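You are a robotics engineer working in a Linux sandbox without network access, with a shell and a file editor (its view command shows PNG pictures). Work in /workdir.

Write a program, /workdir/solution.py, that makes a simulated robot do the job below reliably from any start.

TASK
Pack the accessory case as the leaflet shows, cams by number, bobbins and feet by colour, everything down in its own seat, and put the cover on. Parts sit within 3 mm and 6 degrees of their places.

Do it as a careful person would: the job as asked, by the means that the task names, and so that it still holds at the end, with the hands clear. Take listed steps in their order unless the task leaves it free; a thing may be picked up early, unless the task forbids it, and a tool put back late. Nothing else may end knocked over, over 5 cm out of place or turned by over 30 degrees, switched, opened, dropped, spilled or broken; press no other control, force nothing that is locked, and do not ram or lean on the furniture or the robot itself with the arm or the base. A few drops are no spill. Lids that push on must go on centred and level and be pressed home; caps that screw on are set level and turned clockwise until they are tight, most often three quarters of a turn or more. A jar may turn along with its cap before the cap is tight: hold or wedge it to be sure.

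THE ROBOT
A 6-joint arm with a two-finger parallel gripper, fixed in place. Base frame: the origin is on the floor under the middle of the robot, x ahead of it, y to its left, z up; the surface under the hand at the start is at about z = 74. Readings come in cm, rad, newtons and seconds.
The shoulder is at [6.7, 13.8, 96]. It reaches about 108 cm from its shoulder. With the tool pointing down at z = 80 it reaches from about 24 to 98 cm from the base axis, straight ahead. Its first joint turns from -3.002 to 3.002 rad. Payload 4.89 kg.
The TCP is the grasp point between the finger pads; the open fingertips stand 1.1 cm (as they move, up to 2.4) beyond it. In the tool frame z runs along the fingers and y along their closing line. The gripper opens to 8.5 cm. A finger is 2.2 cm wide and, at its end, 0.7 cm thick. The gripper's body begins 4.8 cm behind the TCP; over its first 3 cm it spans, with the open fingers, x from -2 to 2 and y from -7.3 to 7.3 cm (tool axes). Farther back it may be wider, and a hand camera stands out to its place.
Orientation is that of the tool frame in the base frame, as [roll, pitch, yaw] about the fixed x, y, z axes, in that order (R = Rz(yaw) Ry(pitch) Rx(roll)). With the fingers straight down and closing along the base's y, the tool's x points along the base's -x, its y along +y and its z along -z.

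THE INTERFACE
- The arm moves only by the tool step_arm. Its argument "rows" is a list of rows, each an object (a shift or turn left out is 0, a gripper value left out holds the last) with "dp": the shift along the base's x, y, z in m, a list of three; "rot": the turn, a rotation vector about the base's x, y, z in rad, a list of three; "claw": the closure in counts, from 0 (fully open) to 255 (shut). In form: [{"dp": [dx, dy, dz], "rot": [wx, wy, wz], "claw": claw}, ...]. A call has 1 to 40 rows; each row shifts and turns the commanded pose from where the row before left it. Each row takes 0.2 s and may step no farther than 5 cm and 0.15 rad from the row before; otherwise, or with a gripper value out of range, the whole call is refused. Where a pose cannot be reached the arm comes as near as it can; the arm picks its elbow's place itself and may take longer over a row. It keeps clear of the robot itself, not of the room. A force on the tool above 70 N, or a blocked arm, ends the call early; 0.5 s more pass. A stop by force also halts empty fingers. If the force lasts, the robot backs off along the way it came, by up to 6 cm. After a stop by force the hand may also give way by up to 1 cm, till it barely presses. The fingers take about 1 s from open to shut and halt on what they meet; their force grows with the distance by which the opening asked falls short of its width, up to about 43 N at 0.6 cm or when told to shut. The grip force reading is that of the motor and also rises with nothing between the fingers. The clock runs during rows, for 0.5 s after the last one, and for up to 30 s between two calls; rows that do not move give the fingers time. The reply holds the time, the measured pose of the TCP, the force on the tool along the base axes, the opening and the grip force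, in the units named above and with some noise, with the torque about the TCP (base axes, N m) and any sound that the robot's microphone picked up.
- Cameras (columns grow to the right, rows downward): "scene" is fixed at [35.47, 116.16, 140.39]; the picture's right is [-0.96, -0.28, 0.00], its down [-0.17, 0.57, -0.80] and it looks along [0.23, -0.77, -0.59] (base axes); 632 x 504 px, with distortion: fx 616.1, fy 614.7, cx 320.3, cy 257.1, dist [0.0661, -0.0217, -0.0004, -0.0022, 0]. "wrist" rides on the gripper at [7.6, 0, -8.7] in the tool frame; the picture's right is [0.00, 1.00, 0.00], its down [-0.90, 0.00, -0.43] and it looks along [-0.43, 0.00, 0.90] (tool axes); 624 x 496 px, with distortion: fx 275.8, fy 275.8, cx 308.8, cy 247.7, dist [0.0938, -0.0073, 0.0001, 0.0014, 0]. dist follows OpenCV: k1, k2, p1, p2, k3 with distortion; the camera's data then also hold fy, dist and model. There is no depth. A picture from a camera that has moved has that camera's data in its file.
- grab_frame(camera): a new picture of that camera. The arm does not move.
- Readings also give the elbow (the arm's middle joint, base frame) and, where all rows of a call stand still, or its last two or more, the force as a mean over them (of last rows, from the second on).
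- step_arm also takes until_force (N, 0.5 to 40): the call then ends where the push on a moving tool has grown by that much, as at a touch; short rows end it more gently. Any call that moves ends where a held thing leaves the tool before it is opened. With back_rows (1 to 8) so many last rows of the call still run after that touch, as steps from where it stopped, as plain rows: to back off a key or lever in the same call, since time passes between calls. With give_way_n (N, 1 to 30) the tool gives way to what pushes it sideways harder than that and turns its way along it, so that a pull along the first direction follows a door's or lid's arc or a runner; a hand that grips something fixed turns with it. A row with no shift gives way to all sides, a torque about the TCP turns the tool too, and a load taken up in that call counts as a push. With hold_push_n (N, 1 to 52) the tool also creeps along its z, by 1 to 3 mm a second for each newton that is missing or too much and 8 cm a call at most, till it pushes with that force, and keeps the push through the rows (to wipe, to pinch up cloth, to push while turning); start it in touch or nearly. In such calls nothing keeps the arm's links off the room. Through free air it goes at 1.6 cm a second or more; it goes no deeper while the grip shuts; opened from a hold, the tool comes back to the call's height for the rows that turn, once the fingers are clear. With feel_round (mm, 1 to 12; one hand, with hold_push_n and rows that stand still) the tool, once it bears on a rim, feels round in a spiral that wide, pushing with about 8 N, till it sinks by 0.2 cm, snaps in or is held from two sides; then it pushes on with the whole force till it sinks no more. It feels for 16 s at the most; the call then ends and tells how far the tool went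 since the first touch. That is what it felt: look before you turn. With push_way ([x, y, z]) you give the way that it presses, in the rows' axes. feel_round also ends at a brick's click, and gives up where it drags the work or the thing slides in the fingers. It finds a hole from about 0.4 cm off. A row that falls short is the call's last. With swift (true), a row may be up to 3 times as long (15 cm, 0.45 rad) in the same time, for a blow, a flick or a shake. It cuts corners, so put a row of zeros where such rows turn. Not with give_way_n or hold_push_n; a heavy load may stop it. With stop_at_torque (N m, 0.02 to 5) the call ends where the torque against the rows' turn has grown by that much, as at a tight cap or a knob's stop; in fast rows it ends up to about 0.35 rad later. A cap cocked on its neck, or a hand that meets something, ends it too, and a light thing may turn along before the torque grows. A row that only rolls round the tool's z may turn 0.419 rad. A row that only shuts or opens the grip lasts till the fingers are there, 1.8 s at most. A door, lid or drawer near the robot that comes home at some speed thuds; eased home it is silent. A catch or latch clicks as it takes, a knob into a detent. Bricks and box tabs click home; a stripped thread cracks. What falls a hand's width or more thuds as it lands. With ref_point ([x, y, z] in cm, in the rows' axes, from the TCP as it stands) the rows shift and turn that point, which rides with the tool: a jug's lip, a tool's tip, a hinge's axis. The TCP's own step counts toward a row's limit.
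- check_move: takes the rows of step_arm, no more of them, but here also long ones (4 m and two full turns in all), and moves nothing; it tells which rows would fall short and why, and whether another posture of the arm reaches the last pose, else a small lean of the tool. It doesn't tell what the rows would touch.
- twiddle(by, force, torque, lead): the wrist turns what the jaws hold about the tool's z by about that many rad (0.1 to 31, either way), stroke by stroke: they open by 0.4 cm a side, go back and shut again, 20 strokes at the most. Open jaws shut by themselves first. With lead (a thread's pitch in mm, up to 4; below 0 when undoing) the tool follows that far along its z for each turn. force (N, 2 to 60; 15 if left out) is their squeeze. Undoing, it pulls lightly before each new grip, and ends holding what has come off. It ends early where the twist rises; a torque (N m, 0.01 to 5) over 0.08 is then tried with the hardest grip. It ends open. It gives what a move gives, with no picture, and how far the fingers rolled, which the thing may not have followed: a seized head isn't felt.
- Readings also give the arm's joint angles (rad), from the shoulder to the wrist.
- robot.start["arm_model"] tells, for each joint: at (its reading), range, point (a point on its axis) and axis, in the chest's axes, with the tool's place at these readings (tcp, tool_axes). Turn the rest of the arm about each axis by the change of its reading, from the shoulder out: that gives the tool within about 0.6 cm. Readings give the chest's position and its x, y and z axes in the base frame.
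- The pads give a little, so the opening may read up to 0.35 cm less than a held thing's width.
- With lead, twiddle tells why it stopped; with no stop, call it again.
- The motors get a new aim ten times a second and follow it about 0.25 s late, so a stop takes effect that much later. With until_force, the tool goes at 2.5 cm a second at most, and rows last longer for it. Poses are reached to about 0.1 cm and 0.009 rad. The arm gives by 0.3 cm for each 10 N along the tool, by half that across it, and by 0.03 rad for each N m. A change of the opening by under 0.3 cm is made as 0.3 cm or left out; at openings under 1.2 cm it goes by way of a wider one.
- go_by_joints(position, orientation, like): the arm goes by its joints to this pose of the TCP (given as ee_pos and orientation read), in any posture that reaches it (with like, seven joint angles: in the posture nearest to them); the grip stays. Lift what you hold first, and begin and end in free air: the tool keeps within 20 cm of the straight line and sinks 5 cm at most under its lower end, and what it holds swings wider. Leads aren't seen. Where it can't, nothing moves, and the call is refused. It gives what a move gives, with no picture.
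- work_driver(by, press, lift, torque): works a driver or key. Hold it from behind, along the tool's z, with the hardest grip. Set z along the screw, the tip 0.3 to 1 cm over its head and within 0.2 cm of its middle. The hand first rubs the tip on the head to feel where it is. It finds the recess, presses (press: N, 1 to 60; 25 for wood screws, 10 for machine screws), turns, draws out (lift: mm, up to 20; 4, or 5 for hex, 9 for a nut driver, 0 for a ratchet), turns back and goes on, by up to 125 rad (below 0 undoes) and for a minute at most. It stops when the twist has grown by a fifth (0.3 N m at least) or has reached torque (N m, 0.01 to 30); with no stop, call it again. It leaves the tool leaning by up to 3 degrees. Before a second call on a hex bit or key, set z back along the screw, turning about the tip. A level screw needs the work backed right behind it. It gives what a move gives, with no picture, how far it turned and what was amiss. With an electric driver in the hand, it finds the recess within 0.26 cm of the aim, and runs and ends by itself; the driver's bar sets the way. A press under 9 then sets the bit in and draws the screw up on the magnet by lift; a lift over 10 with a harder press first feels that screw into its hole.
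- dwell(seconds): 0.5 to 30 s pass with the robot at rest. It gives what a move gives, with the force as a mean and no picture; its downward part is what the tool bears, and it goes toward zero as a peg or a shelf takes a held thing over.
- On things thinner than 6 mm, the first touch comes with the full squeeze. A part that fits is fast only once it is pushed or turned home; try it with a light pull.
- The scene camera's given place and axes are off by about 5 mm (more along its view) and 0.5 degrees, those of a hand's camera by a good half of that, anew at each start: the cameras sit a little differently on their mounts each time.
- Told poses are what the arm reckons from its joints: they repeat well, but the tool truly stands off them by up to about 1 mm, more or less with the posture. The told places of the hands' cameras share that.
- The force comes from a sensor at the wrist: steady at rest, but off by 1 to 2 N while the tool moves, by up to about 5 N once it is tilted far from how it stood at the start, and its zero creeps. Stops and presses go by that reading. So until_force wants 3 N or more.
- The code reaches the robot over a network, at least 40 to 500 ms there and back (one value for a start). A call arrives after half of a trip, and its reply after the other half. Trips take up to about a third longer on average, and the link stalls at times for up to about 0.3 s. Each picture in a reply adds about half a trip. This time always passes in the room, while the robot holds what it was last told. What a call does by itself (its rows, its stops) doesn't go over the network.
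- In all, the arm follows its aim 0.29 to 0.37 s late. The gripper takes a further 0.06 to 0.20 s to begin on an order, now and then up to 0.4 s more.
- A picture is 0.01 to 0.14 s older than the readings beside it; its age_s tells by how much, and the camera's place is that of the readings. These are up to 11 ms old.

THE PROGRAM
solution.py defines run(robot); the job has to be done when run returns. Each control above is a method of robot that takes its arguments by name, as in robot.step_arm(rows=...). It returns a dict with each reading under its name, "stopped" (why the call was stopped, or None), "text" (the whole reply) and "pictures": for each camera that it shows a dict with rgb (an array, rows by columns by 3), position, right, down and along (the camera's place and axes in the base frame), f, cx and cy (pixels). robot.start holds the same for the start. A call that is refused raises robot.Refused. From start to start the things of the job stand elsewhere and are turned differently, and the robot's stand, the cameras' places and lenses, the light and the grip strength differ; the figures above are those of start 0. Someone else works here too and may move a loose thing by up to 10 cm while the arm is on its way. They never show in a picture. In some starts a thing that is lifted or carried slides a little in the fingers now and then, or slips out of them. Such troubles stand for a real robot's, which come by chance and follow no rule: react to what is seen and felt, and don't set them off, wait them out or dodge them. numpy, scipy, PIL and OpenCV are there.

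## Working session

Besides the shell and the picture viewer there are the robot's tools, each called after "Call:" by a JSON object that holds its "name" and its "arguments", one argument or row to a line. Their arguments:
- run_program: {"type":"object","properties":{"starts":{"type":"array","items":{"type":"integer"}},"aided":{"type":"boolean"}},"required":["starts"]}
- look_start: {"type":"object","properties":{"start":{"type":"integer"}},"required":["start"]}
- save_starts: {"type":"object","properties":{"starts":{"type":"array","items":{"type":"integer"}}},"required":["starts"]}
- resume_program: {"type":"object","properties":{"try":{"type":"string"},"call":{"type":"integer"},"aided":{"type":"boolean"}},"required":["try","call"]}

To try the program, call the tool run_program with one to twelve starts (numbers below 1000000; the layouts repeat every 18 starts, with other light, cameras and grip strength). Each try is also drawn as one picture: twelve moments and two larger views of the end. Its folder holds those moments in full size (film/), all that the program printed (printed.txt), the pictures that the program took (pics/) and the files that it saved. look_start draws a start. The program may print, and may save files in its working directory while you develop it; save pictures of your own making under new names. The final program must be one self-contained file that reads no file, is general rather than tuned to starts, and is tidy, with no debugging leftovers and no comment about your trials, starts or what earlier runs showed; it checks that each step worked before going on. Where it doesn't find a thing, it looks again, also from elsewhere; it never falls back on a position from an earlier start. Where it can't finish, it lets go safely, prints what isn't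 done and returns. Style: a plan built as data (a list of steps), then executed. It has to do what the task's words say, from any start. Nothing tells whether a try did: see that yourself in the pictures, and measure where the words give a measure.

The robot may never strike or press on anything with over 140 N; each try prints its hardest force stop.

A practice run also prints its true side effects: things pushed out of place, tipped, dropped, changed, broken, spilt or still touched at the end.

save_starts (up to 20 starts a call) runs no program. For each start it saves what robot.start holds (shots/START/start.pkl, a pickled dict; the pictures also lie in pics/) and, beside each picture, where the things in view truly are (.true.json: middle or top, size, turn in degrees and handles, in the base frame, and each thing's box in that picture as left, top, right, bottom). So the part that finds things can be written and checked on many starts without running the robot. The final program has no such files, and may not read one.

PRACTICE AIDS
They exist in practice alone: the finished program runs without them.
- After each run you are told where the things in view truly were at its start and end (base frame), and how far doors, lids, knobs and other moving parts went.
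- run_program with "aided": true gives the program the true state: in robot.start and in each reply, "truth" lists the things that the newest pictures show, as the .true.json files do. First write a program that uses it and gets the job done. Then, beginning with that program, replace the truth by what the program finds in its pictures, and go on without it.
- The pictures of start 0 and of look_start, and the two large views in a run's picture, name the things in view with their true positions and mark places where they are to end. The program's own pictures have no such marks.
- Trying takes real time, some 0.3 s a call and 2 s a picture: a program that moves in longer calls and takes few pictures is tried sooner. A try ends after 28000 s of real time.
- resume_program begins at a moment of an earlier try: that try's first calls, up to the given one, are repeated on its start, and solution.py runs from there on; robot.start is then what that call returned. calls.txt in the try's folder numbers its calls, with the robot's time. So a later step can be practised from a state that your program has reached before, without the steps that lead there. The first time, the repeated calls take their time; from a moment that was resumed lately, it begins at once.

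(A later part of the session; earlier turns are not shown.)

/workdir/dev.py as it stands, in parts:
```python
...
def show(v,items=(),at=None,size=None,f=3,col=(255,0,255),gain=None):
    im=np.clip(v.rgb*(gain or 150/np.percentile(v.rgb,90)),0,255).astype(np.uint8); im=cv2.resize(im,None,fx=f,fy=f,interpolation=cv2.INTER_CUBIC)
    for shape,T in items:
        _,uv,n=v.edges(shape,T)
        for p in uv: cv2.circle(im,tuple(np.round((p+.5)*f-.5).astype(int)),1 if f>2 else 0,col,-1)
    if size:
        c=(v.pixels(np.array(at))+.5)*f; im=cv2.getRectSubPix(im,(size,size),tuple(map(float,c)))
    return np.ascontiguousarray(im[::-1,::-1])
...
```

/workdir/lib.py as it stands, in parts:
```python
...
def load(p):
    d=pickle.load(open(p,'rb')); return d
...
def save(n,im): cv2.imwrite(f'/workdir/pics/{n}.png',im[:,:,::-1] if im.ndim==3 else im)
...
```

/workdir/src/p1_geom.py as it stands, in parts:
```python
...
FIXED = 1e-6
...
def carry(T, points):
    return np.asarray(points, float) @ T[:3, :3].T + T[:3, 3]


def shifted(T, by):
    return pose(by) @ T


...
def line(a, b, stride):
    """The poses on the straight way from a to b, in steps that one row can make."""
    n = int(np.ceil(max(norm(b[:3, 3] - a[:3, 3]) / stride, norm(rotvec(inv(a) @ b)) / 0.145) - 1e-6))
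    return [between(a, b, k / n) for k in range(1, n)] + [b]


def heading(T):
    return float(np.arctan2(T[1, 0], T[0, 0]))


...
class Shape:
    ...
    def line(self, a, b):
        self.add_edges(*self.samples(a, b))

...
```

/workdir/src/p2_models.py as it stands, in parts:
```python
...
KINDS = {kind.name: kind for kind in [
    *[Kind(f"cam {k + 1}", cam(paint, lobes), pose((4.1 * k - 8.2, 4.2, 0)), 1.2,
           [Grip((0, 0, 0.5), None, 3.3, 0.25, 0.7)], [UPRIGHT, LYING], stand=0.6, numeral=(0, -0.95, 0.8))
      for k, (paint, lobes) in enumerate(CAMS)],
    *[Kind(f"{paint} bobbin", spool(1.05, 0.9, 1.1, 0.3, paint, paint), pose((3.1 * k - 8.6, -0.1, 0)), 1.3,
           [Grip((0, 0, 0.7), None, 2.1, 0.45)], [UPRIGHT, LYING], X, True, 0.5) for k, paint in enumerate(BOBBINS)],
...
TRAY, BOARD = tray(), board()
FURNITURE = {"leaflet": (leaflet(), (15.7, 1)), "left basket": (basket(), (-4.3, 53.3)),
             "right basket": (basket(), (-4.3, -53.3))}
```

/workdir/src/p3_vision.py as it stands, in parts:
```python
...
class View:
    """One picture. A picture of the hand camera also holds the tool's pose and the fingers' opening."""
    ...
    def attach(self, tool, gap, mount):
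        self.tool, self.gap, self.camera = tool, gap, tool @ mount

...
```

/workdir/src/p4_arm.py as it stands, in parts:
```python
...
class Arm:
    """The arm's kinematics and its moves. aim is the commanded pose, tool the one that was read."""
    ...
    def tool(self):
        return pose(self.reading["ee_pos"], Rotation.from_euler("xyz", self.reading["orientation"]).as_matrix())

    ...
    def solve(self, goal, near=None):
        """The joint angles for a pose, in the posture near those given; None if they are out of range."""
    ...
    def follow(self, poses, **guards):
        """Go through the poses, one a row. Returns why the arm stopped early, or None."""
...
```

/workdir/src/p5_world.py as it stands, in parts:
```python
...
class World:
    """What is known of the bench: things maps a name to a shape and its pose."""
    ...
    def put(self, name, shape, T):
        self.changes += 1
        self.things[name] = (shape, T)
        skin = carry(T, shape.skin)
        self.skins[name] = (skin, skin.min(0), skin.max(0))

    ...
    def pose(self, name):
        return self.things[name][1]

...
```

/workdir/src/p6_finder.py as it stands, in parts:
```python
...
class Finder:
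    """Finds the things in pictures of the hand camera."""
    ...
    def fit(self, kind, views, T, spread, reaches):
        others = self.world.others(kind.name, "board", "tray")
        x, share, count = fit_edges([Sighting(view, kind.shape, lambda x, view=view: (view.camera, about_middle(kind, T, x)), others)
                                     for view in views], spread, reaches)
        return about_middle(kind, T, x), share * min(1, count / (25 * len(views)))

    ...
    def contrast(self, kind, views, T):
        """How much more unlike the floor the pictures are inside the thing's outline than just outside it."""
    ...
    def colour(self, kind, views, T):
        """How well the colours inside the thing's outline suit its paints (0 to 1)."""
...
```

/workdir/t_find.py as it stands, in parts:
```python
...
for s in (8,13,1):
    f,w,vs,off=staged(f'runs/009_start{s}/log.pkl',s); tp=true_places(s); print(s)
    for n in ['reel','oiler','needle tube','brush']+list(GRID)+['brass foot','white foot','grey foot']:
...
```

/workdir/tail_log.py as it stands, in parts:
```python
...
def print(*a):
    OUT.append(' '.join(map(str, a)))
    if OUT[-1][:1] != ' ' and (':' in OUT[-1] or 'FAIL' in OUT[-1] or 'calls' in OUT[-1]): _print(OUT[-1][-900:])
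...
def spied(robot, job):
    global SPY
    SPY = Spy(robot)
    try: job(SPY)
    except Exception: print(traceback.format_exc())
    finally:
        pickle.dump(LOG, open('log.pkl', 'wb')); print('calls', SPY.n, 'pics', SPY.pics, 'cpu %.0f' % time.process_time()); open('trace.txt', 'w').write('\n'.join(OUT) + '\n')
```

```bash
cd /workdir && cat lib.py dev.py t_plan.py truth.py; ls runs; ls runs/012_start5; cut -c1-170 runs/012_start5/trace.txt | sed -n 60,200p
```

```text
import pickle, numpy as np, cv2, json
def load(p):
    d=pickle.load(open(p,'rb')); return d
def pic(p,cam='wrist'):
    return load(p)['pictures'][cam]
def proj(c,P):
    P=np.asarray(P,float); d=P-c['position']
    x=d@c['right']; y=d@c['down']; z=d@c['along']
    x=x/z;y=y/z; k1,k2,p1,p2,k3=c['dist']; r2=x*x+y*y
    g=1+k1*r2+k2*r2*r2+k3*r2**3
    xd=x*g+2*p1*x*y+p2*(r2+2*x*x); yd=y*g+p1*(r2+2*y*y)+2*p2*x*y
    return np.stack([c['f']*xd+c['cx'],c['fy']*yd+c['cy']],-1)
def ortho(c,o,u,v,w,h,res):
    U,V=np.meshgrid(np.arange(int(w/res))*res,np.arange(int(h/res))*res)
    P=np.array(o)+U[...,None]*np.array(u)+V[...,None]*np.array(v)
    q=proj(c,P).astype(np.float32)
    return cv2.remap(c['rgb'],q[...,0],q[...,1],cv2.INTER_CUBIC)
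def save(n,im): cv2.imwrite(f'/workdir/pics/{n}.png',im[:,:,::-1] if im.ndim==3 else im)
def rays(c,uv):
    uv=np.asarray(uv,float).reshape(-1,1,2)
    K=np.array([[c['f'],0,c['cx']],[0,c['fy'],c['cy']],[0,0,1]])
    n=cv2.undistortPointsIter(uv,K,np.array(c['dist']),None,None,(3,30,1e-9)).reshape(-1,2)
    d=n[:,:1]*c['right']+n[:,1:]*c['down']+c['along']
    return d/np.linalg.norm(d,axis=1,keepdims=True)
def tri(cs,uvs):
    A=np.zeros((3,3));b=np.zeros(3)
    for c,uv in zip(cs,uvs):
        d=rays(c,uv)[0];M=np.eye(3)-np.outer(d,d);A+=M;b+=M@c['position']
    P=np.linalg.solve(A,b)
    return P,max(np.linalg.norm(proj(c,P)-uv) for c,uv in zip(cs,uvs))
import sys,time,pickle,glob
sys.path.insert(0,'/workdir')
for _f in sorted(glob.glob('/workdir/src/p*.py')): exec(compile(open(_f).read(),_f,'exec'))
import lib,truth
np.set_printoptions(precision=2,suppress=True,linewidth=170)
def told(c): 
    U,_,Vt=np.linalg.svd(np.c_[c['right'],c['down'],c['along']]); return pose(c['position'],U@Vt)
def grid_of(s):
    g=np.array([t['centre'] for t in truth.things(s%18) if t['name'] in('stitch cam','wound bobbin')]); return (g.min(0)+g.max(0))/2
def show(v,items=(),at=None,size=None,f=3,col=(255,0,255),gain=None):
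    im=np.clip(v.rgb*(gain or 150/np.percentile(v.rgb,90)),0,255).astype(np.uint8); im=cv2.resize(im,None,fx=f,fy=f,interpolation=cv2.INTER_CUBIC)
    for shape,T in items:
        _,uv,n=v.edges(shape,T)
        for p in uv: cv2.circle(im,tuple(np.round((p+.5)*f-.5).astype(int)),1 if f>2 else 0,col,-1)
    if size:
        c=(v.pixels(np.array(at))+.5)*f; im=cv2.getRectSubPix(im,(size,size),tuple(map(float,c)))
    return np.ascontiguousarray(im[::-1,::-1])
def logged(path):
    told_mount,log,t0,t1=pickle.load(open(path,'rb'))
    vs=[]
    for e in log:
        v=View(e[0]); v.attach(v.camera@inv(told_mount),e[1],told_mount); v.tag=e[3] if len(e)>3 else None; v.read=e[2]; vs.append(v)
    return told_mount,vs,t0,t1
def fit_dims(build,P,views,T,free_pose,D=None,fit_cam=False,reaches=(3,2,2,1.5,1.5,1.5),arm=0.0,fixed=()):
    """dims P (dict), pose twist, camera correction, per-view shift"""
    keys=[k for k in P if k not in fixed]; nk=len(keys); nv=len(views)
    x=np.r_[[P[k] for k in keys],np.zeros(12+3*nv)]; x0=x.copy()
    sp=np.r_[np.full(nk,.3),np.where(free_pose,1.,1e-6),np.r_[[.4]*3,[.01]*3] if fit_cam else np.full(6,1e-6),np.full(3*nv,max(arm,1e-6))]
    cams=[v.camera.copy() for v in views]
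    def rel(x,i): return inv(pose(x[nk+12+3*i:nk+15+3*i])@cams[i]@twist(x[nk+6:nk+12]))@T@twist(x[nk:nk+6])
    def allpts(shape,eye):
        h=shape.hides; shape.hides=lambda p,e,g:np.zeros(len(p),bool); r=shape.edges(eye); shape.hides=h; return r
    for reach in reaches:
        mk=lambda x:build({**P,**dict(zip(keys,x[:nk]))})
        S=mk(x); Ss=[mk(x+1e-4*np.eye(len(x))[j]) for j in range(nk)]
        J=[];M=[];W=[]
        for i,v in enumerate(views):
            H=rel(x,i); eye=inv(H)[:3,3]; p,t=allpts(S,eye)
            ok=~S.hides(p,eye,-.012)&v.sees(carry(v.camera@H,p))
            uv=v.lens(carry(H,p[ok])); al=v.lens(carry(H,p[ok]+.05*t[ok]))-uv; n=unit(al)[:,::-1]*(1,-1)
            m,c=v.nearest_edges(uv,n,reach); Ji=np.zeros((len(uv),len(x)))
            for j in range(len(x)):
                if j<nk:
                    q=allpts(Ss[j],eye)[0]
                    if len(q)!=len(p): continue
                    u2=v.lens(carry(H,q[ok]))
                else: u2=v.lens(carry(rel(x+1e-4*np.eye(len(x))[j],i),p[ok]))
                Ji[:,j]=((u2-uv)*n).sum(1)/1e-4
            J.append(Ji);M.append(m);W.append(c)
        J=np.vstack(J);M=np.concatenate(M);W=np.concatenate(W);d=np.zeros(len(x))
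        for _ in range(6):
            w=W/(1+((M-J@d)/(.4*reach))**2)**2
            d=np.linalg.solve(J.T*w@J+np.diag(sp**-2),J.T*w@M-(x-x0)/sp**2)
        x=x+d; r=M-J@d
    print('n',len(r),'med',np.median(abs(r)).round(3),'share',(W*np.exp(-(r/1.3)**2)).mean().round(3))
    return {**P,**{k:round(float(a),3) for k,a in zip(keys,x[:nk])}},T@twist(x[nk:nk+6]),x[nk+6:nk+12],x[nk+12:].reshape(-1,3)

def calibrated(path,s):
    M,vs,t0,t1=logged(path); g=grid_of(s)
    T=pose(g+(0,23.5,.6),turn(-Z*np.pi/2))
    x,sh,n=fit_edges([Sighting(v,TRAY,lambda x,v=v:(v.camera@twist(x[6:]),T@twist(x))) for v in vs[6:11]],[1,1,.5,1e-6,1e-6,.1,.4,.4,.4,.01,.01,.01],[8,6,4,3,2,2,1.5])
    T=T@twist(x)
    for v in vs: v.attach(v.tool,v.gap,M@twist(x[6:]))
    return T,vs,t0+t1
GRID={'cam 1':(6.5,0),'cam 2':(0,7),'cam 3':(0,-7),'cam 4':(-6.5,0),'cam 5':(6.5,7),'black bobbin':(-6.5,-7),'pink bobbin':(-6.5,7),'teal bobbin':(6.5,-7),'orange bobbin':(0,0)}
NAMES={'zigzag foot':'grey foot','roller foot':'brass foot','glide foot':'white foot','race brush':'brush','waxed thread reel':'reel','oiler':'oiler','needle tube':'needle tube','accessory case cover':'cover'}
def true_places(s):
    g=grid_of(s); out={k:dict(centre=g+(*v,0),yaw=-90,tilt=0) for k,v in GRID.items()}
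    for t in truth.things(s%18):
        if t['name'] in NAMES: out[NAMES[t['name']]]=t
    return out
def staged(path,s):
    T,vs,tr=calibrated(path,s); g=grid_of(s); off=T[:3,3]-g-(0,23.5,.6)
    w=World(None); w.put('tray',TRAY,T); B=T@pose((0,5.5,-1.6),turn(Z*np.pi/2)); w.put('board',BOARD,B)
    for name,(shape,at) in FURNITURE.items(): w.put(name,shape,B@pose((*at,-1.2)))
    w.put('cover',KINDS['cover'].shape,T@pose((-26.5,7,-1.6)))
    f=Finder(w); f.set_balance(vs[6:11])
    return f,w,vs,off
exec(open('/workdir/dev.py').read())
import sys,types
def world_of(s):
    st=pickle.load(open(f'shots/{s}/start.pkl','rb')); arm=Arm(types.SimpleNamespace(start=st)); w=World(arm)
    g=grid_of(s); T=pose(g+(0,23.5,.6),turn(-Z*np.pi/2)); w.put('tray',TRAY,T)
    B=T@pose((0,5.5,-1.6),turn(Z*np.pi/2)); w.put('board',BOARD,B)
    for name,(shape,at) in FURNITURE.items(): w.put(name,shape,B@pose((*at,-1.2)))
    tp=true_places(s)
    C=T@pose((-26.5,7,-1.6))
    if s==2: C=pose((65.5,59,75.2))
    w.put('cover',KINDS['cover'].shape,C)
    for n,t in tp.items():
        if n=='cover': continue
        k=KINDS[n]; down=k.downs[0]
        if t['tilt']>45:
            down=k.downs[1] if 'foot' not in n or t['tilt']<95 else k.downs[2]
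        P=pose(R=turn(Z*np.radians(t['yaw'])))@next(k.rests([down])); c=np.array(t['centre'])
        w.put(n,k.shape,shifted(P,c-carry(P,k.shape.middle)))
    return w
if __name__=='__main__':
  for s in map(int,sys.argv[1:]):
    w=world_of(s); p=Planner(w); print('layout',s)
    for n,k in KINDS.items():
        for stage in range(4):
            t=time.time()
            try: tr=p.plan(k,[np.array([-9.,-17,0]),np.array([-8.,21,0])])
            except Trouble as e: print('   ',n,'FAIL',e,'%.1fs'%(time.time()-t)); break
            a=w.pose(n)@inv(tr.hold); goal=w.pose(tr.onto)@tr.goal; b=goal@inv(tr.hold)
            la,lb=[np.degrees(angle_between(x[:3,2],-Z)) for x in (a,b)]
            ra=w.clearance(hand_shape(tr.opening),a); rb=w.clearance(hand_shape(tr.grip.width+.55),b,(n,)); t=time.time()-t
            if la>1 or lb>1 or ra<.2 or rb<.14 or tr.onto!='tray' or t>2.5:
                print('    %-13s %-5s lean %2.0f/%2.0f room %.2f/%.2f open +%.2f yaw %4.0f/%4.0f'%(n,tr.onto,la,lb,ra,rb,tr.opening-tr.grip.width,np.degrees(heading(a)),np.degrees(heading(b))),carry(tr.hold,tr.grip.point),'%.1fs'%t)
            w.put(n,k.shape,goal)
            if tr.onto=='tray': break
import json,glob,numpy as np
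def things(s):
    out={}
    for cam in ('scene','wrist'):
        j=json.load(open(f'/workdir/shots/{s}/pics/000_{cam}.true.json'))
        for t in (j if isinstance(j,list) else j.get('things',j)):
            out[(t['name'],tuple(t['centre']))]=t
    return list(out.values())
if __name__=='__main__':
    for s in range(18):
        T=things(s); g=[t['centre'] for t in T if t['name'] in('stitch cam','wound bobbin')]
        g=np.array(g); c=(g.min(0)+g.max(0))/2
        print(s,'grid',c[:2],len(g),' | '.join('%s %.0f,%.0f,%.1f y%d%s'%(t['name'].split()[0][:4]+t['name'].split()[-1][:1],*t['centre'],t['yaw'],' T%d'%t['tilt'] if t['tilt'] else '') for t in T if t['name'] not in('stitch cam','wound bobbin')))
002_start1
003_start0
004_start0
005_start0
007_start0
008_start0
009_start1
009_start13
009_start8
010_start5
011_start5
012_start5
calls.txt
film
film.png
log.pkl
pics
printed.txt
solution.py
trace.txt
cam 4: it is not where it was
    search cam 4 0.62 [57.91 15.46 76.24] yaw -91.5 tilt 0  [89 0.5s]
    plan cam 4 onto tray open 4.70 grip [0.   0.   2.04] lean 0/0 [89 0.1s]
    track cam 4 0.55 moved [0.01 0.  ] 1.5 [92 0.1s]
    fingers asked 2.60 gap 3.27 force 20 F [2.8 0.2 1.9] [95 0.0s]
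    track cam 4 0.60 moved [0.04 0.  ] -0.0 [96 0.1s]
    hold [ 0.01 -0.    0.03 -0.03] 0.83 n75
    fit_flat 0.72 n794 moved [ 0.02 -0.01] 0.10 [99 0.1s]
    settle miss [-0.01  0.04 -0.04] [104 0.0s]
    fit_flat 0.72 n797 moved [0.02 0.01] -0.06 [109 0.1s]
    track cam 4 0.53 moved [-0.05 -0.05] -0.9 [109 0.1s]
cam 5 t230
    plan cam 5 onto tray open 4.70 grip [-0.3  -0.    2.04] lean 0/0 [109 0.5s]
    track cam 5 0.21 moved [ 0.03 -0.05] -0.8 [112 0.1s]
cam 5: it is not where it was
    search cam 5 0.74 [70.94 22.44 76.24] yaw -91.8 tilt 0  [118 0.4s]
    plan cam 5 onto tray open 4.70 grip [-0.3  -0.    2.04] lean 0/0 [118 0.5s]
    track cam 5 0.24 moved [ 0.04 -0.05] 1.3 [121 0.1s]
cam 5: it is not where it was
    search cam 5 0.71 [70.93 22.44 76.24] yaw -90.3 tilt 0  [127 0.5s]
    plan cam 5 onto tray open 4.70 grip [-0.3  -0.    2.04] lean 0/0 [127 0.5s]
    track cam 5 0.24 moved [ 0.06 -0.07] 0.4 [130 0.1s]
cam 5: it is not where it was
    search cam 5 0.72 [70.94 22.44 76.24] yaw -92.4 tilt 0  [136 0.4s]
    plan cam 5 onto tray open 4.70 grip [-0.3  -0.    2.04] lean 0/0 [136 0.5s]
    track cam 5 0.28 moved [ 0.02 -0.03] 0.0 [139 0.1s]
cam 5: it is not where it was
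    search cam 5 0.72 [70.93 22.44 76.24] yaw -91.9 tilt 0  [146 0.5s]
    plan cam 5 onto tray open 4.70 grip [-0.3  -0.    2.04] lean 0/0 [146 0.5s]
    track cam 5 0.26 moved [ 0.08 -0.05] 2.7 [149 0.1s]
cam 5: it is not where it was
    search cam 5 0.74 [70.94 22.43 76.24] yaw -92.0 tilt 0  [155 0.5s]
    plan cam 5 onto tray open 4.70 grip [-0.3  -0.    2.04] lean 0/0 [155 0.6s]
    track cam 5 0.25 moved [ 0.04 -0.04] 1.5 [158 0.1s]
cam 5: it is not where it was
    search cam 5 0.72 [70.91 22.44 76.24] yaw -92.2 tilt 0  [164 0.5s]
    plan cam 5 onto tray open 4.70 grip [-0.3  -0.    2.04] lean 0/0 [164 0.6s]
    track cam 5 0.25 moved [ 0.07 -0.05] 1.9 [167 0.1s]
cam 5: it is not where it was
    search cam 5 0.71 [70.93 22.45 76.24] yaw -92.3 tilt 0  [173 0.5s]
    plan cam 5 onto tray open 4.70 grip [-0.3  -0.    2.04] lean 0/0 [173 0.6s]
    track cam 5 0.24 moved [ 0.01 -0.02] -0.0 [176 0.1s]
cam 5: it is not where it was
FAILED cam 5 it would not go to its seat
black bobbin t408
    plan black bobbin onto tray open 3.50 grip [0.   0.   1.91] lean 0/0 [177 0.1s]
    track black bobbin 0.00 moved [ 0.01 -0.04] -0.0 [180 0.1s]
black bobbin: it is not where it was
    search black bobbin 0.80 [57.95  8.46 76.29] yaw 0.0 tilt 0  [186 0.5s]
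    plan black bobbin onto tray open 3.50 grip [0.   0.   1.91] lean 0/0 [186 0.1s]
    track black bobbin 0.79 moved [-0.02 -0.03] 0.0 [189 0.1s]
black bobbin: the hand met something on its way down
FAILED black bobbin the arm fell short
pink bobbin t443
    plan pink bobbin onto tray open 3.50 grip [0.   0.   1.91] lean 0/0 [192 0.1s]
    track pink bobbin 0.79 moved [-0.02  0.04] -0.0 [195 0.1s]
    fingers asked 1.50 gap 2.08 force 18 F [-1.4 -0.1  0.6] [198 0.0s]
    track pink bobbin 0.37 moved [ 0.04 -0.05] 0.0 [199 0.1s]
    hold [-0.    0.01  0.06  0.04] 0.77 n54
    fit_flat 0.74 n1108 moved [-0.   -0.01] 0.12 [202 0.1s]
    settle miss [ 0.02 -0.03 -0.02] [206 0.0s]
    fit_flat 0.73 n1077 moved [0.   0.02] -0.01 [211 0.1s]
    track pink bobbin 0.74 moved [-0.03  0.  ] -0.0 [211 0.1s]
teal bobbin t480
    plan teal bobbin onto tray open 3.50 grip [0.   0.   1.91] lean 0/0 [211 0.7s]
    track teal bobbin 0.87 moved [ 0.02 -0.01] -0.0 [214 0.1s]
    fingers asked 1.50 gap 2.08 force 17 F [-2.6  2.   1.1] [217 0.0s]
    track teal bobbin 0.26 moved [ 0.05 -0.03] 0.0 [218 0.1s]
teal bobbin: the fingers did not get it
    search teal bobbin 0.81 [71.    8.39 76.29] yaw 0.0 tilt 0  [225 0.5s]
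    plan teal bobbin onto tray open 3.50 grip [0.   0.   1.91] lean 0/0 [225 0.5s]
    track teal bobbin 0.80 moved [-0.02  0.02] 0.0 [228 0.1s]
    fingers asked 1.50 gap 2.08 force 17 F [-3.5  1.9  0.4] [231 0.0s]
    track teal bobbin 0.21 moved [ 0.04 -0.02] 0.0 [232 0.1s]
teal bobbin: the fingers did not get it
    search teal bobbin 0.80 [71.01  8.41 76.29] yaw 0.0 tilt 0  [239 0.5s]
    plan teal bobbin onto tray open 3.50 grip [0.   0.   1.91] lean 0/0 [239 0.5s]
    track teal bobbin 0.81 moved [-0.02 -0.03] 0.0 [242 0.1s]
    fingers asked 1.50 gap 2.08 force 17 F [-6.5  2.3  1.9] [245 0.0s]
    track teal bobbin 0.23 moved [0.06 0.01] 0.0 [246 0.1s]
teal bobbin: the fingers did not get it
    search teal bobbin 0.78 [71.03  8.39 76.29] yaw 0.0 tilt 0  [253 0.5s]
    plan teal bobbin onto tray open 3.50 grip [0.   0.   1.91] lean 0/0 [253 0.5s]
    track teal bobbin 0.78 moved [0.01 0.01] 0.0 [256 0.1s]
    fingers asked 1.50 gap 2.08 force 17 F [-8.1  3.2  2.4] [259 0.0s]
    track teal bobbin 0.23 moved [ 0.02 -0.  ] 0.0 [260 0.1s]
teal bobbin: the fingers did not get it
    search teal bobbin 0.79 [71.02  8.41 76.29] yaw 0.0 tilt 0  [267 0.4s]
    plan teal bobbin onto tray open 3.50 grip [0.   0.   1.91] lean 0/0 [267 0.4s]
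    track teal bobbin 0.80 moved [ 0.01 -0.03] 0.0 [270 0.1s]
    fingers asked 1.50 gap 2.05 force 18 F [-9.8  4.9  2.7] [273 0.0s]
    track teal bobbin 0.23 moved [ 0.03 -0.01] 0.0 [274 0.1s]
teal bobbin: the fingers did not get it
    search teal bobbin 0.78 [71.02  8.39 76.29] yaw 0.0 tilt 0  [282 0.5s]
    plan teal bobbin onto tray open 3.50 grip [0.   0.   1.91] lean 0/0 [282 0.5s]
    track teal bobbin 0.78 moved [ 0.01 -0.01] 0.0 [285 0.1s]
    fingers asked 1.50 gap 2.05 force 17 F [-0.9 -0.1  0.4] [288 0.0s]
    track teal bobbin 0.20 moved [ 0.05 -0.  ] 0.0 [289 0.1s]
teal bobbin: the fingers did not get it
    search teal bobbin 0.81 [71.04  8.39 76.29] yaw 0.0 tilt 0  [296 0.4s]
    plan teal bobbin onto tray open 3.50 grip [0.   0.   1.91] lean 0/0 [296 0.4s]
    track teal bobbin 0.81 moved [ 0.01 -0.  ] 0.0 [299 0.1s]
    fingers asked 1.50 gap 2.05 force 18 F [-3.   1.8  0.9] [302 0.0s]
    track teal bobbin 0.24 moved [0.01 0.  ] 0.0 [303 0.1s]
teal bobbin: the fingers did not get it
    search teal bobbin 0.79 [71.03  8.4  76.29] yaw 0.0 tilt 0  [310 0.4s]
    plan teal bobbin onto tray open 3.50 grip [0.   0.   1.91] lean 0/0 [310 0.5s]
    track teal bobbin 0.79 moved [-0.01 -0.01] 0.0 [313 0.1s]
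    fingers asked 1.50 gap 2.05 force 18 F [-5.8  1.5  1.6] [316 0.0s]
    track teal bobbin 0.21 moved [ 0.04 -0.02] 0.0 [317 0.1s]
teal bobbin: the fingers did not get it
FAILED teal bobbin it would not go to its seat
orange bobbin t706
    plan orange bobbin onto tray open 3.50 grip [0.   0.   1.91] lean 0/0 [319 0.1s]
    track orange bobbin 0.78 moved [ 0.04 -0.02] -0.0 [322 0.1s]
    fingers asked 1.50 gap 2.08 force 17 F [-4.2  0.3  1. ] [325 0.0s]
    track orange bobbin 0.25 moved [ 0.03 -0.03] -0.0 [326 0.1s]
orange bobbin: the fingers did not get it
    search orange bobbin 0.81 [64.57 15.44 76.29] yaw -0.0 tilt 0  [333 0.5s]
    plan orange bobbin onto tray open 3.50 grip [0.   0.   1.91] lean 0/0 [333 0.1s]
    track orange bobbin 0.77 moved [-0.02  0.01] -0.0 [336 0.1s]
    fingers asked 1.50 gap 2.08 force 18 F [-8.3  3.5  2.1] [339 0.0s]
    track orange bobbin 0.35 moved [ 0.02 -0.04] -0.0 [340 0.1s]
    hold [-0.   -0.01 -0.1   0.02] 0.68 n53
    fit_flat 0.76 n850 moved [ 0.01 -0.05] 0.05 [343 0.1s]
    settle miss [-0.   -0.02 -0.07] [348 0.0s]
    feel stop 0.35 short, F [-0.4  0.4  0.8] M [-0.05 -0.07  0.01] [349 0.0s]
    fit_flat 0.78 n841 moved [0.01 0.02] -0.04 [353 0.1s]
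    track orange bobbin 0.74 moved [-0.02 -0.01] 0.0 [353 0.1s]
grey foot t771
    plan grey foot onto tray open 2.30 grip [0.   0.   1.58] lean 0/0 [353 0.0s]
    track grey foot 0.74 moved [0.06 0.  ] 0.1 [356 0.1s]
    fingers asked 0.30 gap 0.89 force 19 F [-0.4 -0.1  0.4] [359 0.0s]
    track grey foot 0.68 moved [-0.01 -0.03] 0.0 [360 0.1s]
    hold [-0.   -0.02 -0.1  -0.06] 0.63 n98
    fit_flat 0.73 n923 moved [0.02 0.01] -0.02 [363 0.1s]
    settle miss [-0.03 -0.01 -0.02] [366 0.0s]
    feel stop 0.42 short, F [0.1 0.1 1.1] M [ 0.07 -0.08  0.  ] [367 0.0s]
    fit_flat 0.72 n900 moved [-0.03  0.  ] 0.03 [371 0.1s]
    track grey foot 0.26 moved [-0.08 -0.09] -0.3 [371 0.1s]
    search grey foot 0.00   [376 0.2s]
```

```bash
cd /workdir && cat runs/012_start5/pics/112_wrist.json | head -40; ls runs/012_start5/pics | head -5; cat >> dev.py <<'EOF'

import json,os
def shape_of(n): return TRAY if n=='tray' else BOARD if n=='board' else FURNITURE[n][0] if n in FURNITURE else KINDS[n].shape
class Run:
    """pictures and world states of a logged run"""
    def __init__(s,name):
        s.dir=[d for d in sorted(glob.glob('/workdir/runs/*')) if os.path.basename(d).startswith(name)][-1]
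        s.log={e['n']:e for e in pickle.load(open(s.dir+'/log.pkl','rb'))}
    def view(s,n):
        e=s.log[n]; j=json.load(open(f'{s.dir}/pics/{n:03d}_wrist.json')); j=j.get('camera',j) if isinstance(j.get('camera'),dict) else j
        j['rgb']=cv2.imread(f'{s.dir}/pics/{n:03d}_wrist.png')[:,:,::-1]
        v=View(j); v.attach(e['tool'],e['gap'],e['mount']); return v
    def at(s,n):
        e=s.log[n]; w=World(None)
        for k,T in e['things'].items(): w.put(k,shape_of(k),T)
        f=Finder(w); f.balance=e['balance']
        return s.view(n),w,f,e
def tile(ims,cols=None):
    cols=cols or len(ims); h=max(i.shape[0] for i in ims); w=max(i.shape[1] for i in ims)
    out=np.zeros((h*-(-len(ims)//cols),w*cols,3),np.uint8)
    for k,i in enumerate(ims): out[k//cols*h:k//cols*h+i.shape[0],k%cols*w:k%cols*w+i.shape[1]]=i if i.ndim==3 else i[...,None]
    return out
EOF
cat > /tmp/a.py <<'EOF'
exec(open('/workdir/dev.py').read())
r=Run('012')
ims=[]
for n,name in ((83,'cam 4'),(112,'cam 5'),(180,'black bobbin'),(189,'black bobbin'),(199,'pink bobbin'),(218,'teal bobbin'),(371,'grey foot'),(360,'grey foot')):
    v,w,f,e=r.at(n); k=KINDS[name]; T=w.pose(name)
    T,share=f.fit(k,[v],T,[.3,.3,FIXED,FIXED,FIXED,.15],(6,4,3,2,1.5))
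    print(n,name,'share %.2f colour %.2f contrast %.2f'%(share,f.colour(k,[v],T),f.contrast(k,[v],T)))
    ims.append(show(v,[(k.shape,T)],carry(T,k.shape.middle),400,3))
lib.save('a',tile(ims,4))
EOF
python /tmp/a.py
```

```text
{"position": [53.42, 5.81, 95.51], "right": [-0.9175, 0.3979, -0.0046], "down": [0.344, 0.7989, 0.4933], "along": [0.1999, 0.451, -0.8699], "f": 275.8, "cx": 308.8, "cy": 247.7, "fy": 275.8, "dist": [0.0938, -0.0073, 0.0001, 0.0014, 0], "model": "radial", "age_s": 0.034}000_scene.json
000_scene.png
000_wrist.json
000_wrist.png
002_wrist.jsonTraceback (most recent call last):
  File "/tmp/a.py", line 5, in <module>
    v,w,f,e=r.at(n); k=KINDS[name]; T=w.pose(name)
            ~~~~^^^
  File "<string>", line 95, in at
  File "<string>", line 88, in view
FileNotFoundError: [Errno 2] No such file or directory: '/workdir/runs/012_start5/pics/083_wrist.json'
```

```bash
cd /workdir && ls runs/012_start5/pics | grep png | tr '\n' ' '; python -c "
import pickle
print([e['n'] for e in pickle.load(open('runs/012_start5/log.pkl','rb'))])"; sed -n 75,90p runs/012_start5/calls.txt
```

```text
000_scene.png 000_wrist.png 002_wrist.png 005_wrist.png 007_wrist.png 010_wrist.png 012_wrist.png 015_wrist.png 018_wrist.png 020_wrist.png 023_wrist.png 025_wrist.png 028_wrist.png 032_wrist.png 037_wrist.png 041_wrist.png 054_wrist.png 058_wrist.png 063_wrist.png 066_wrist.png 078_wrist.png 082_wrist.png 086_wrist.png 090_wrist.png 101_wrist.png 104_wrist.png 109_wrist.png 112_wrist.png 115_wrist.png 120_wrist.png 123_wrist.png 135_wrist.png 138_wrist.png 143_wrist.png 145_wrist.png 149_wrist.png 153_wrist.png 156_wrist.png 159_wrist.png 164_wrist.png 166_wrist.png 169_wrist.png 175_wrist.png 178_wrist.png 181_wrist.png 186_wrist.png 188_wrist.png 191_wrist.png 196_wrist.png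 198_wrist.png 201_wrist.png 206_wrist.png 208_wrist.png 211_wrist.png 216_wrist.png 220_wrist.png 222_wrist.png 225_wrist.png 232_wrist.png 236_wrist.png 240_wrist.png 249_wrist.png 253_wrist.png 257_wrist.png 262_wrist.png 264_wrist.png 268_wrist.png 272_wrist.png 277_wrist.png 279_wrist.png 283_wrist.png 287_wrist.png 292_wrist.png 294_wrist.png 298_wrist.png 302_wrist.png 307_wrist.png 309_wrist.png 313_wrist.png 317_wrist.png 323_wrist.png 325_wrist.png 328_wrist.png 333_wrist.png 338_wrist.png 340_wrist.png 343_wrist.png 348_wrist.png 353_wrist.png 355_wrist.png 358_wrist.png 362_wrist.png 368_wrist.png 372_wrist.png 377_wrist.png 379_wrist.png 382_wrist.png 387_wrist.png 390_wrist.png 400_wrist.png 403_wrist.png 408_wrist.png 411_wrist.png 419_wrist.png 422_wrist.png 424_wrist.png 426_wrist.png 429_wrist.png 431_wrist.png 433_wrist.png 435_wrist.png 437_wrist.png 439_wrist.png 441_wrist.png 443_wrist.png 445_wrist.png 447_wrist.png 449_wrist.png 452_wrist.png 454_wrist.png 456_wrist.png 458_wrist.png 460_wrist.png 462_wrist.png 465_wrist.png 469_wrist.png 475_wrist.png 477_wrist.png 479_wrist.png 481_wrist.png 483_wrist.png 485_wrist.png 487_wrist.png 490_wrist.png 492_wrist.png 495_wrist.png 497_wrist.png 500_wrist.png 502_wrist.png 505_wrist.png 508_wrist.png 511_wrist.png 513_wrist.png 516_wrist.png 518_wrist.png 521_wrist.png 523_wrist.png 528_wrist.png 532_wrist.png 535_wrist.png 547_wrist.png 550_wrist.png 555_wrist.png 558_wrist.png 567_wrist.png 574_wrist.png 580_wrist.png 587_wrist.png 595_wrist.png 602_wrist.png 611_wrist.png 617_wrist.png 625_wrist.png 632_wrist.png 640_wrist.png 643_wrist.png 648_wrist.png 651_wrist.png 660_wrist.png 663_wrist.png 667_wrist.png 670_wrist.png 678_wrist.png 682_wrist.png 686_wrist.png 689_wrist.png 697_wrist.png [2, 4, 6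, 8, 10, 12, 14, 16, 18, 20, 22, 25, 29, 32, 42, 45, 49, 52, 61, 64, 68, 71, 80, 83, 87, 89, 92, 96, 99, 109, 112, 116, 118, 121, 125, 127, 130, 134, 136, 139, 144, 146, 149, 153, 155, 158, 162, 164, 167, 171, 173, 176, 180, 184, 186, 189, 195, 199, 202, 211, 214, 218, 223, 225, 228, 232, 237, 239, 242, 246, 251, 253, 256, 260, 265, 267, 270, 274, 280, 282, 285, 289, 294, 296, 299, 303, 308, 310, 313, 317, 322, 326, 331, 333, 336, 340, 343, 353, 356, 360, 363, 371, 374, 376, 378, 380, 382, 384, 386, 388, 390, 392, 394, 396, 398, 400, 402, 404, 406, 408, 410, 412, 415, 419, 424, 426, 428, 430, 432, 434, 436, 438, 440, 443, 445, 448, 450, 453, 455, 458, 460, 463, 465, 468, 470, 474, 478, 481, 493, 496, 500, 503, 512, 519, 525, 532, 540, 546, 555, 561, 569, 576, 584, 587, 591, 594, 603, 606, 610, 613, 621, 624, 628, 631, 639]
75 164.8 s step_arm
76 168.6 s step_arm
77 169.8 s step_arm
78 172.3 s step_arm
79 173.7 s step_arm
80 173.9 s grab_frame
81 176.2 s step_arm
82 180.0 s step_arm
83 180.2 s grab_frame
84 181.6 s step_arm
85 187.6 s step_arm
86 189.2 s step_arm
87 189.3 s grab_frame
88 194.7 s step_arm
89 194.8 s grab_frame
90 197.6 s step_arm
```

```bash
cd /workdir && python - <<'EOF'
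s=open('dev.py').read()
s=s.replace("""        s.log={e['n']:e for e in pickle.load(open(s.dir+'/log.pkl','rb'))}
""","""        s.log={e['n']:e for e in pickle.load(open(s.dir+'/log.pkl','rb'))}
        files=sorted(glob.glob(s.dir+'/pics/*_wrist.png'),key=lambda f:int(os.path.basename(f).split('_')[0]))
        s.files=dict(zip(s.log,files[len(files)-len(s.log):]))
""").replace("open(f'{s.dir}/pics/{n:03d}_wrist.json')","open(s.files[n][:-3]+'json')").replace("cv2.imread(f'{s.dir}/pics/{n:03d}_wrist.png')","cv2.imread(s.files[n])")
open('dev.py','w').write(s)
EOF
python /tmp/a.py
```

```text
83 cam 4 share 0.56 colour 0.51 contrast 0.45
112 cam 5 share 0.63 colour 0.11 contrast 0.83
180 black bobbin share 0.87 colour 0.00 contrast 0.86
189 black bobbin share 0.82 colour 1.00 contrast 0.84
199 pink bobbin share 0.67 colour 0.29 contrast 0.84
218 teal bobbin share 0.78 colour 0.11 contrast 0.90
371 grey foot share 0.58 colour 1.00 contrast 0.54
360 grey foot share 0.69 colour 0.99 contrast 0.90
```

View /workdir/pics/a.png

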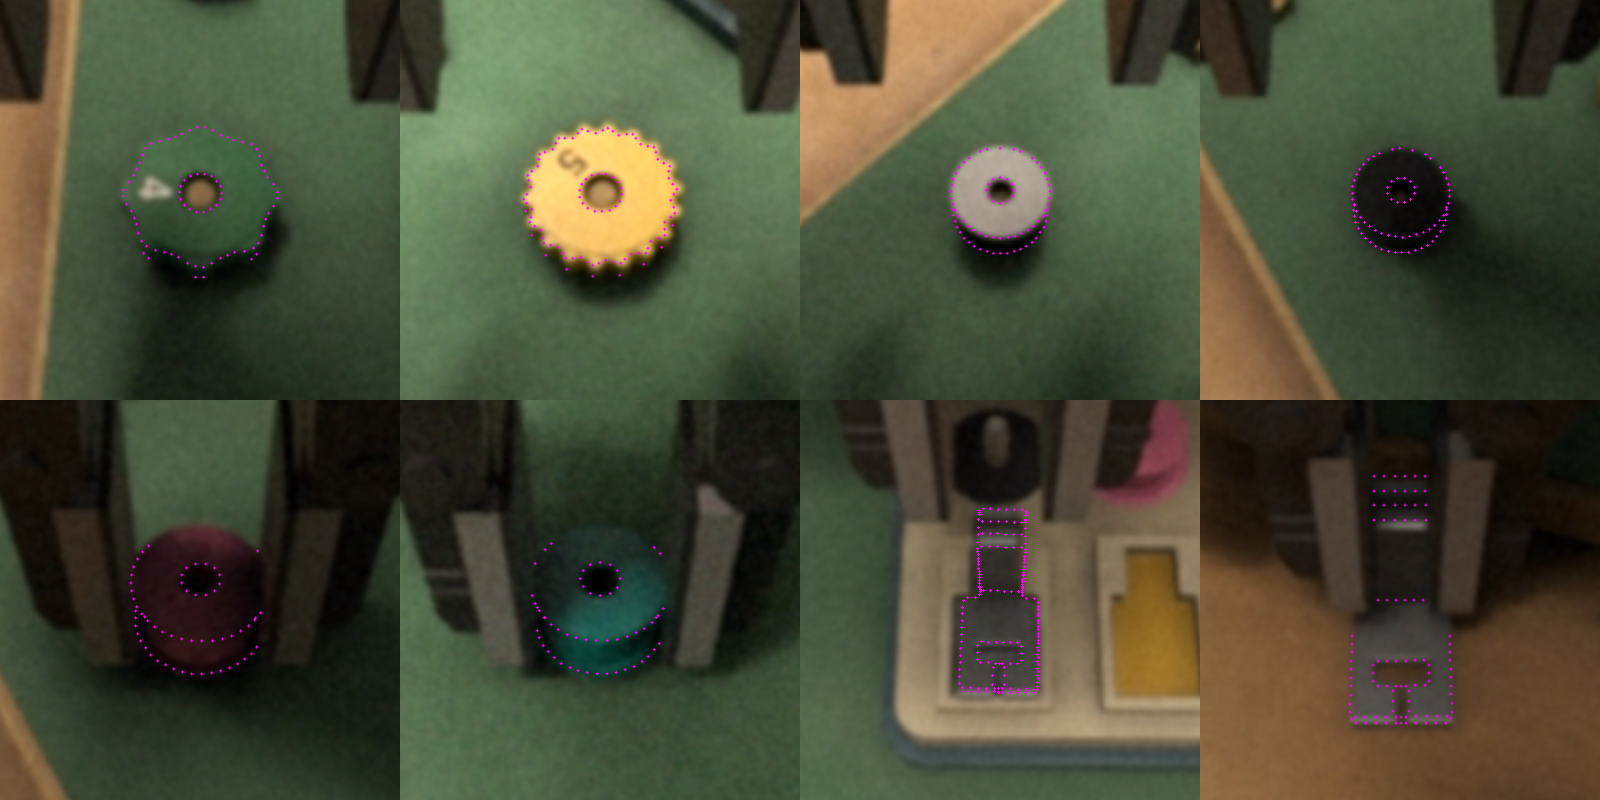

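```bash
cd /workdir && sed -n 186,196p runs/012_start5/calls.txt; cat > /tmp/a.py <<'EOF'
exec(open('/workdir/dev.py').read())
import types
st=pickle.load(open('shots/5/start.pkl','rb')); arm=Arm(types.SimpleNamespace(start=st))
print(arm.limits.T, st['arm_model'].keys())
r=Run('012')
for n in (176,180,184,186,189,195,199):
    T=r.log[n]['tool']; print(n,T[:3,3],np.degrees(heading(T)),arm.solve(T))
EOF
python /tmp/a.py; cat > tail_b.py <<'EOF'
def job(robot):
    a=Arm(robot); print('start:',a.tool[:3,3],a.joints,robot.start['text'])
    T=a.tool
    for g in (shifted(T,-Z*3),T,shifted(T,-Z*5.4),T):
        r=a.follow(line(a.aim,g,1.5)); print('r:',r,a.tool[:3,3],a.aim[:3,3],a.joints,a.reading['text'][:600])
def run(robot): spied(robot, job)
EOF
./mk tail_log.py tail_b.py
```

```text
186 430.9 s grab_frame
187 434.1 s step_arm
188 436.0 s step_arm
189 436.1 s grab_frame
190 437.5 s step_arm
191 441.6 s step_arm
192 443.4 s step_arm
193 445.4 s step_arm
194 448.4 s step_arm
195 448.6 s grab_frame
196 450.0 s step_arm
[[-2.97 -1.66  0.03 -1.15 -2.97 -3.05]
 [ 2.97  1.95  2.86  4.76  2.97  3.05]] dict_keys(['at', 'range', 'point', 'axis', 'slides', 'tcp', 'tool_axes'])
176 [70.79 22.35 84.  ] -47.21986632665183 [ 0.13  0.62  1.55  2.18  1.56 -2.19]
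180 [57.63  8.59 84.23] -45.050153202691824 [-0.1   0.31  2.05  2.36  1.56 -2.45]
184 [56.08 10.37 87.78] 136.87731363116433 [-0.03  0.22  2.08  2.36  1.63  0.72]
186 [56.4   6.76 87.81] -120.2340812172096 [-0.17  0.2   2.09  2.32  1.49 -1.21]
189 [57.6   8.68 84.33] -120.22819341311605 [-0.09  0.31  2.05  2.37  1.57 -1.14]
195 [57.86 22.39 83.9 ] -119.73515188315466 [ 0.17  0.4   1.94  2.34  1.57 -0.88]
199 [57.84 22.36 78.33] -119.73433048706714 [ 0.17  0.5   1.97  2.48  1.57 -0.88]
```

Call:
{"name": "resume_program", "arguments": {
  "try": "012_start5",
  "call": 191
}}

```text
start 5: the program ran to its end; ended at 444 s after 1 calls; force stops 0; side effects: ac board is still touched; picture: runs/013_start5/film.png
truly, at the start (base frame, cm): stitch cam middle [71.0, 15.5, 76.2], turned -90.0 degrees; stitch cam middle [64.5, 22.5, 76.2], turned -90.0 degrees; stitch cam middle [64.5, 8.5, 76.2], turned -90.0 degrees; stitch cam middle [58.0, 15.5, 76.2], turned -90.0 degrees; stitch cam middle [71.0, 22.5, 76.2], turned -90.0 degrees; wound bobbin middle [58.0, 8.5, 76.2], turned -90.0 degrees; wound bobbin middle [58.0, 22.5, 76.2], turned -90.0 degrees; wound bobbin middle [71.0, 8.5, 76.2], turned -90.0 degrees; wound bobbin middle [64.5, 15.5, 76.2], turned -90.0 degrees; zigzag foot middle [51.6, 53.9, 75.2], turned -70.0 degrees; roller foot middle [56.2, 69.4, 76.4], turned 89.0 degrees; glide foot middle [50.1, 34.6, 75.2], turned 41.0 degrees; waxed thread reel middle [78.7, 25.6, 77.3], turned 113.0 degrees; oiler middle [82.3, 7.1, 77.8], turned 159.0 degrees; needle tube middle [83.0, 12.5, 77.7], turned -154.0 degrees; race brush middle [57.5, 59.2, 75.9], turned 24.0 degrees
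truly, at the end (base frame, cm): stitch cam middle [68.6, 47.2, 77.2], turned -93.0 degrees; stitch cam middle [68.6, 43.1, 77.2], turned -94.0 degrees; stitch cam middle [68.7, 39.0, 77.2], turned -91.0 degrees; stitch cam middle [68.7, 34.9, 77.2], turned -91.0 degrees; stitch cam middle [71.0, 22.5, 76.2], turned -90.0 degrees; wound bobbin middle [58.0, 8.5, 76.2], turned -90.0 degrees; wound bobbin middle [58.0, 22.5, 76.2], turned -90.0 degrees; wound bobbin middle [71.0, 8.5, 76.2], turned -90.0 degrees; wound bobbin middle [64.5, 15.5, 76.2], turned -90.0 degrees; zigzag foot middle [51.6, 53.9, 75.2], turned -70.0 degrees; roller foot middle [56.2, 69.4, 76.4], turned 89.0 degrees; glide foot middle [50.1, 34.6, 75.2], turned 41.0 degrees; waxed thread reel middle [78.7, 25.6, 77.3], turned 113.0 degrees; oiler middle [82.3, 7.1, 77.8], turned 159.0 degrees; needle tube middle [83.0, 12.5, 77.7], turned -154.0 degrees; race brush middle [57.5, 59.2, 75.9], turned 24.0 degrees
start: [57.67  8.71 78.77] [-0.09  0.43  2.09  2.52  1.57 -1.13] time: 441.6
ee_pos: [57.67, 8.71, 78.77]
orientation: [-3.14, 0.0, -2.098]
contact_force: [-1.0, -0.4, 0.5]
wrist_torque: [0.05, -0.14, 0.01]
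finger_gap: 3.56
gripper_force: 0.1
joint angles: [-0.093, 0.428, 0.0, 2.087, 2.515, 1.571, -1.134]
elbow: [23.6, -0.9, 134.68]
joints allow a turn about the tool's z of: [4.189, -1.92]
chest position: [0.01, 0.01, 96.01]
chest axes: [[1.0, 0.0, 0.0], [0.0, 1.0, 0.0], [0.0, 0.0, 1.0]]
Traceback (most recent call last):
  File "solution.py", line 1784, in spied
    try: job(SPY)
         ~~~^^^^^
  File "solution.py", line 1792, in job
    r=a.follow(line(a.aim,g,1.5)); print('r:',r,a.tool[:3,3],a.aim[:3,3],a.joints,a.reading['text'][:600])
  File "solution.py", line 797, in follow
    stopped = self.call(rows, **guards)
  File "solution.py", line 786, in call
    self.reading = self.robot.step_arm(rows=rows, **guards)
                   ~~~~~~~~~~~~~~~~~~~^^^^^^^^^^^^^^^^^^^^^
  File "solution.py", line 1747, in g
    elif VERBOSE > 1 or r.get('stopped') and 'until_force' not in kw or 'sound' in r and r['sound']:
         ^^^^^^^
NameError: name 'VERBOSE' is not defined

calls 1 pics 0 cpu 1
```

```bash
cd /workdir && ls runs/013_start5/film; python - <<'EOF'
import cv2
im=cv2.imread('/workdir/runs/013_start5/film.png'); print(im.shape)
EOF
```

```text
00_0s.png
01_20s.png
02_67s.png
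03_90s.png
04_115s.png
05_136s.png
06_172s.png
07_207s.png
08_262s.png
09_311s.png
10_392s.png
11_444s.png
(1000, 1280, 3)
```

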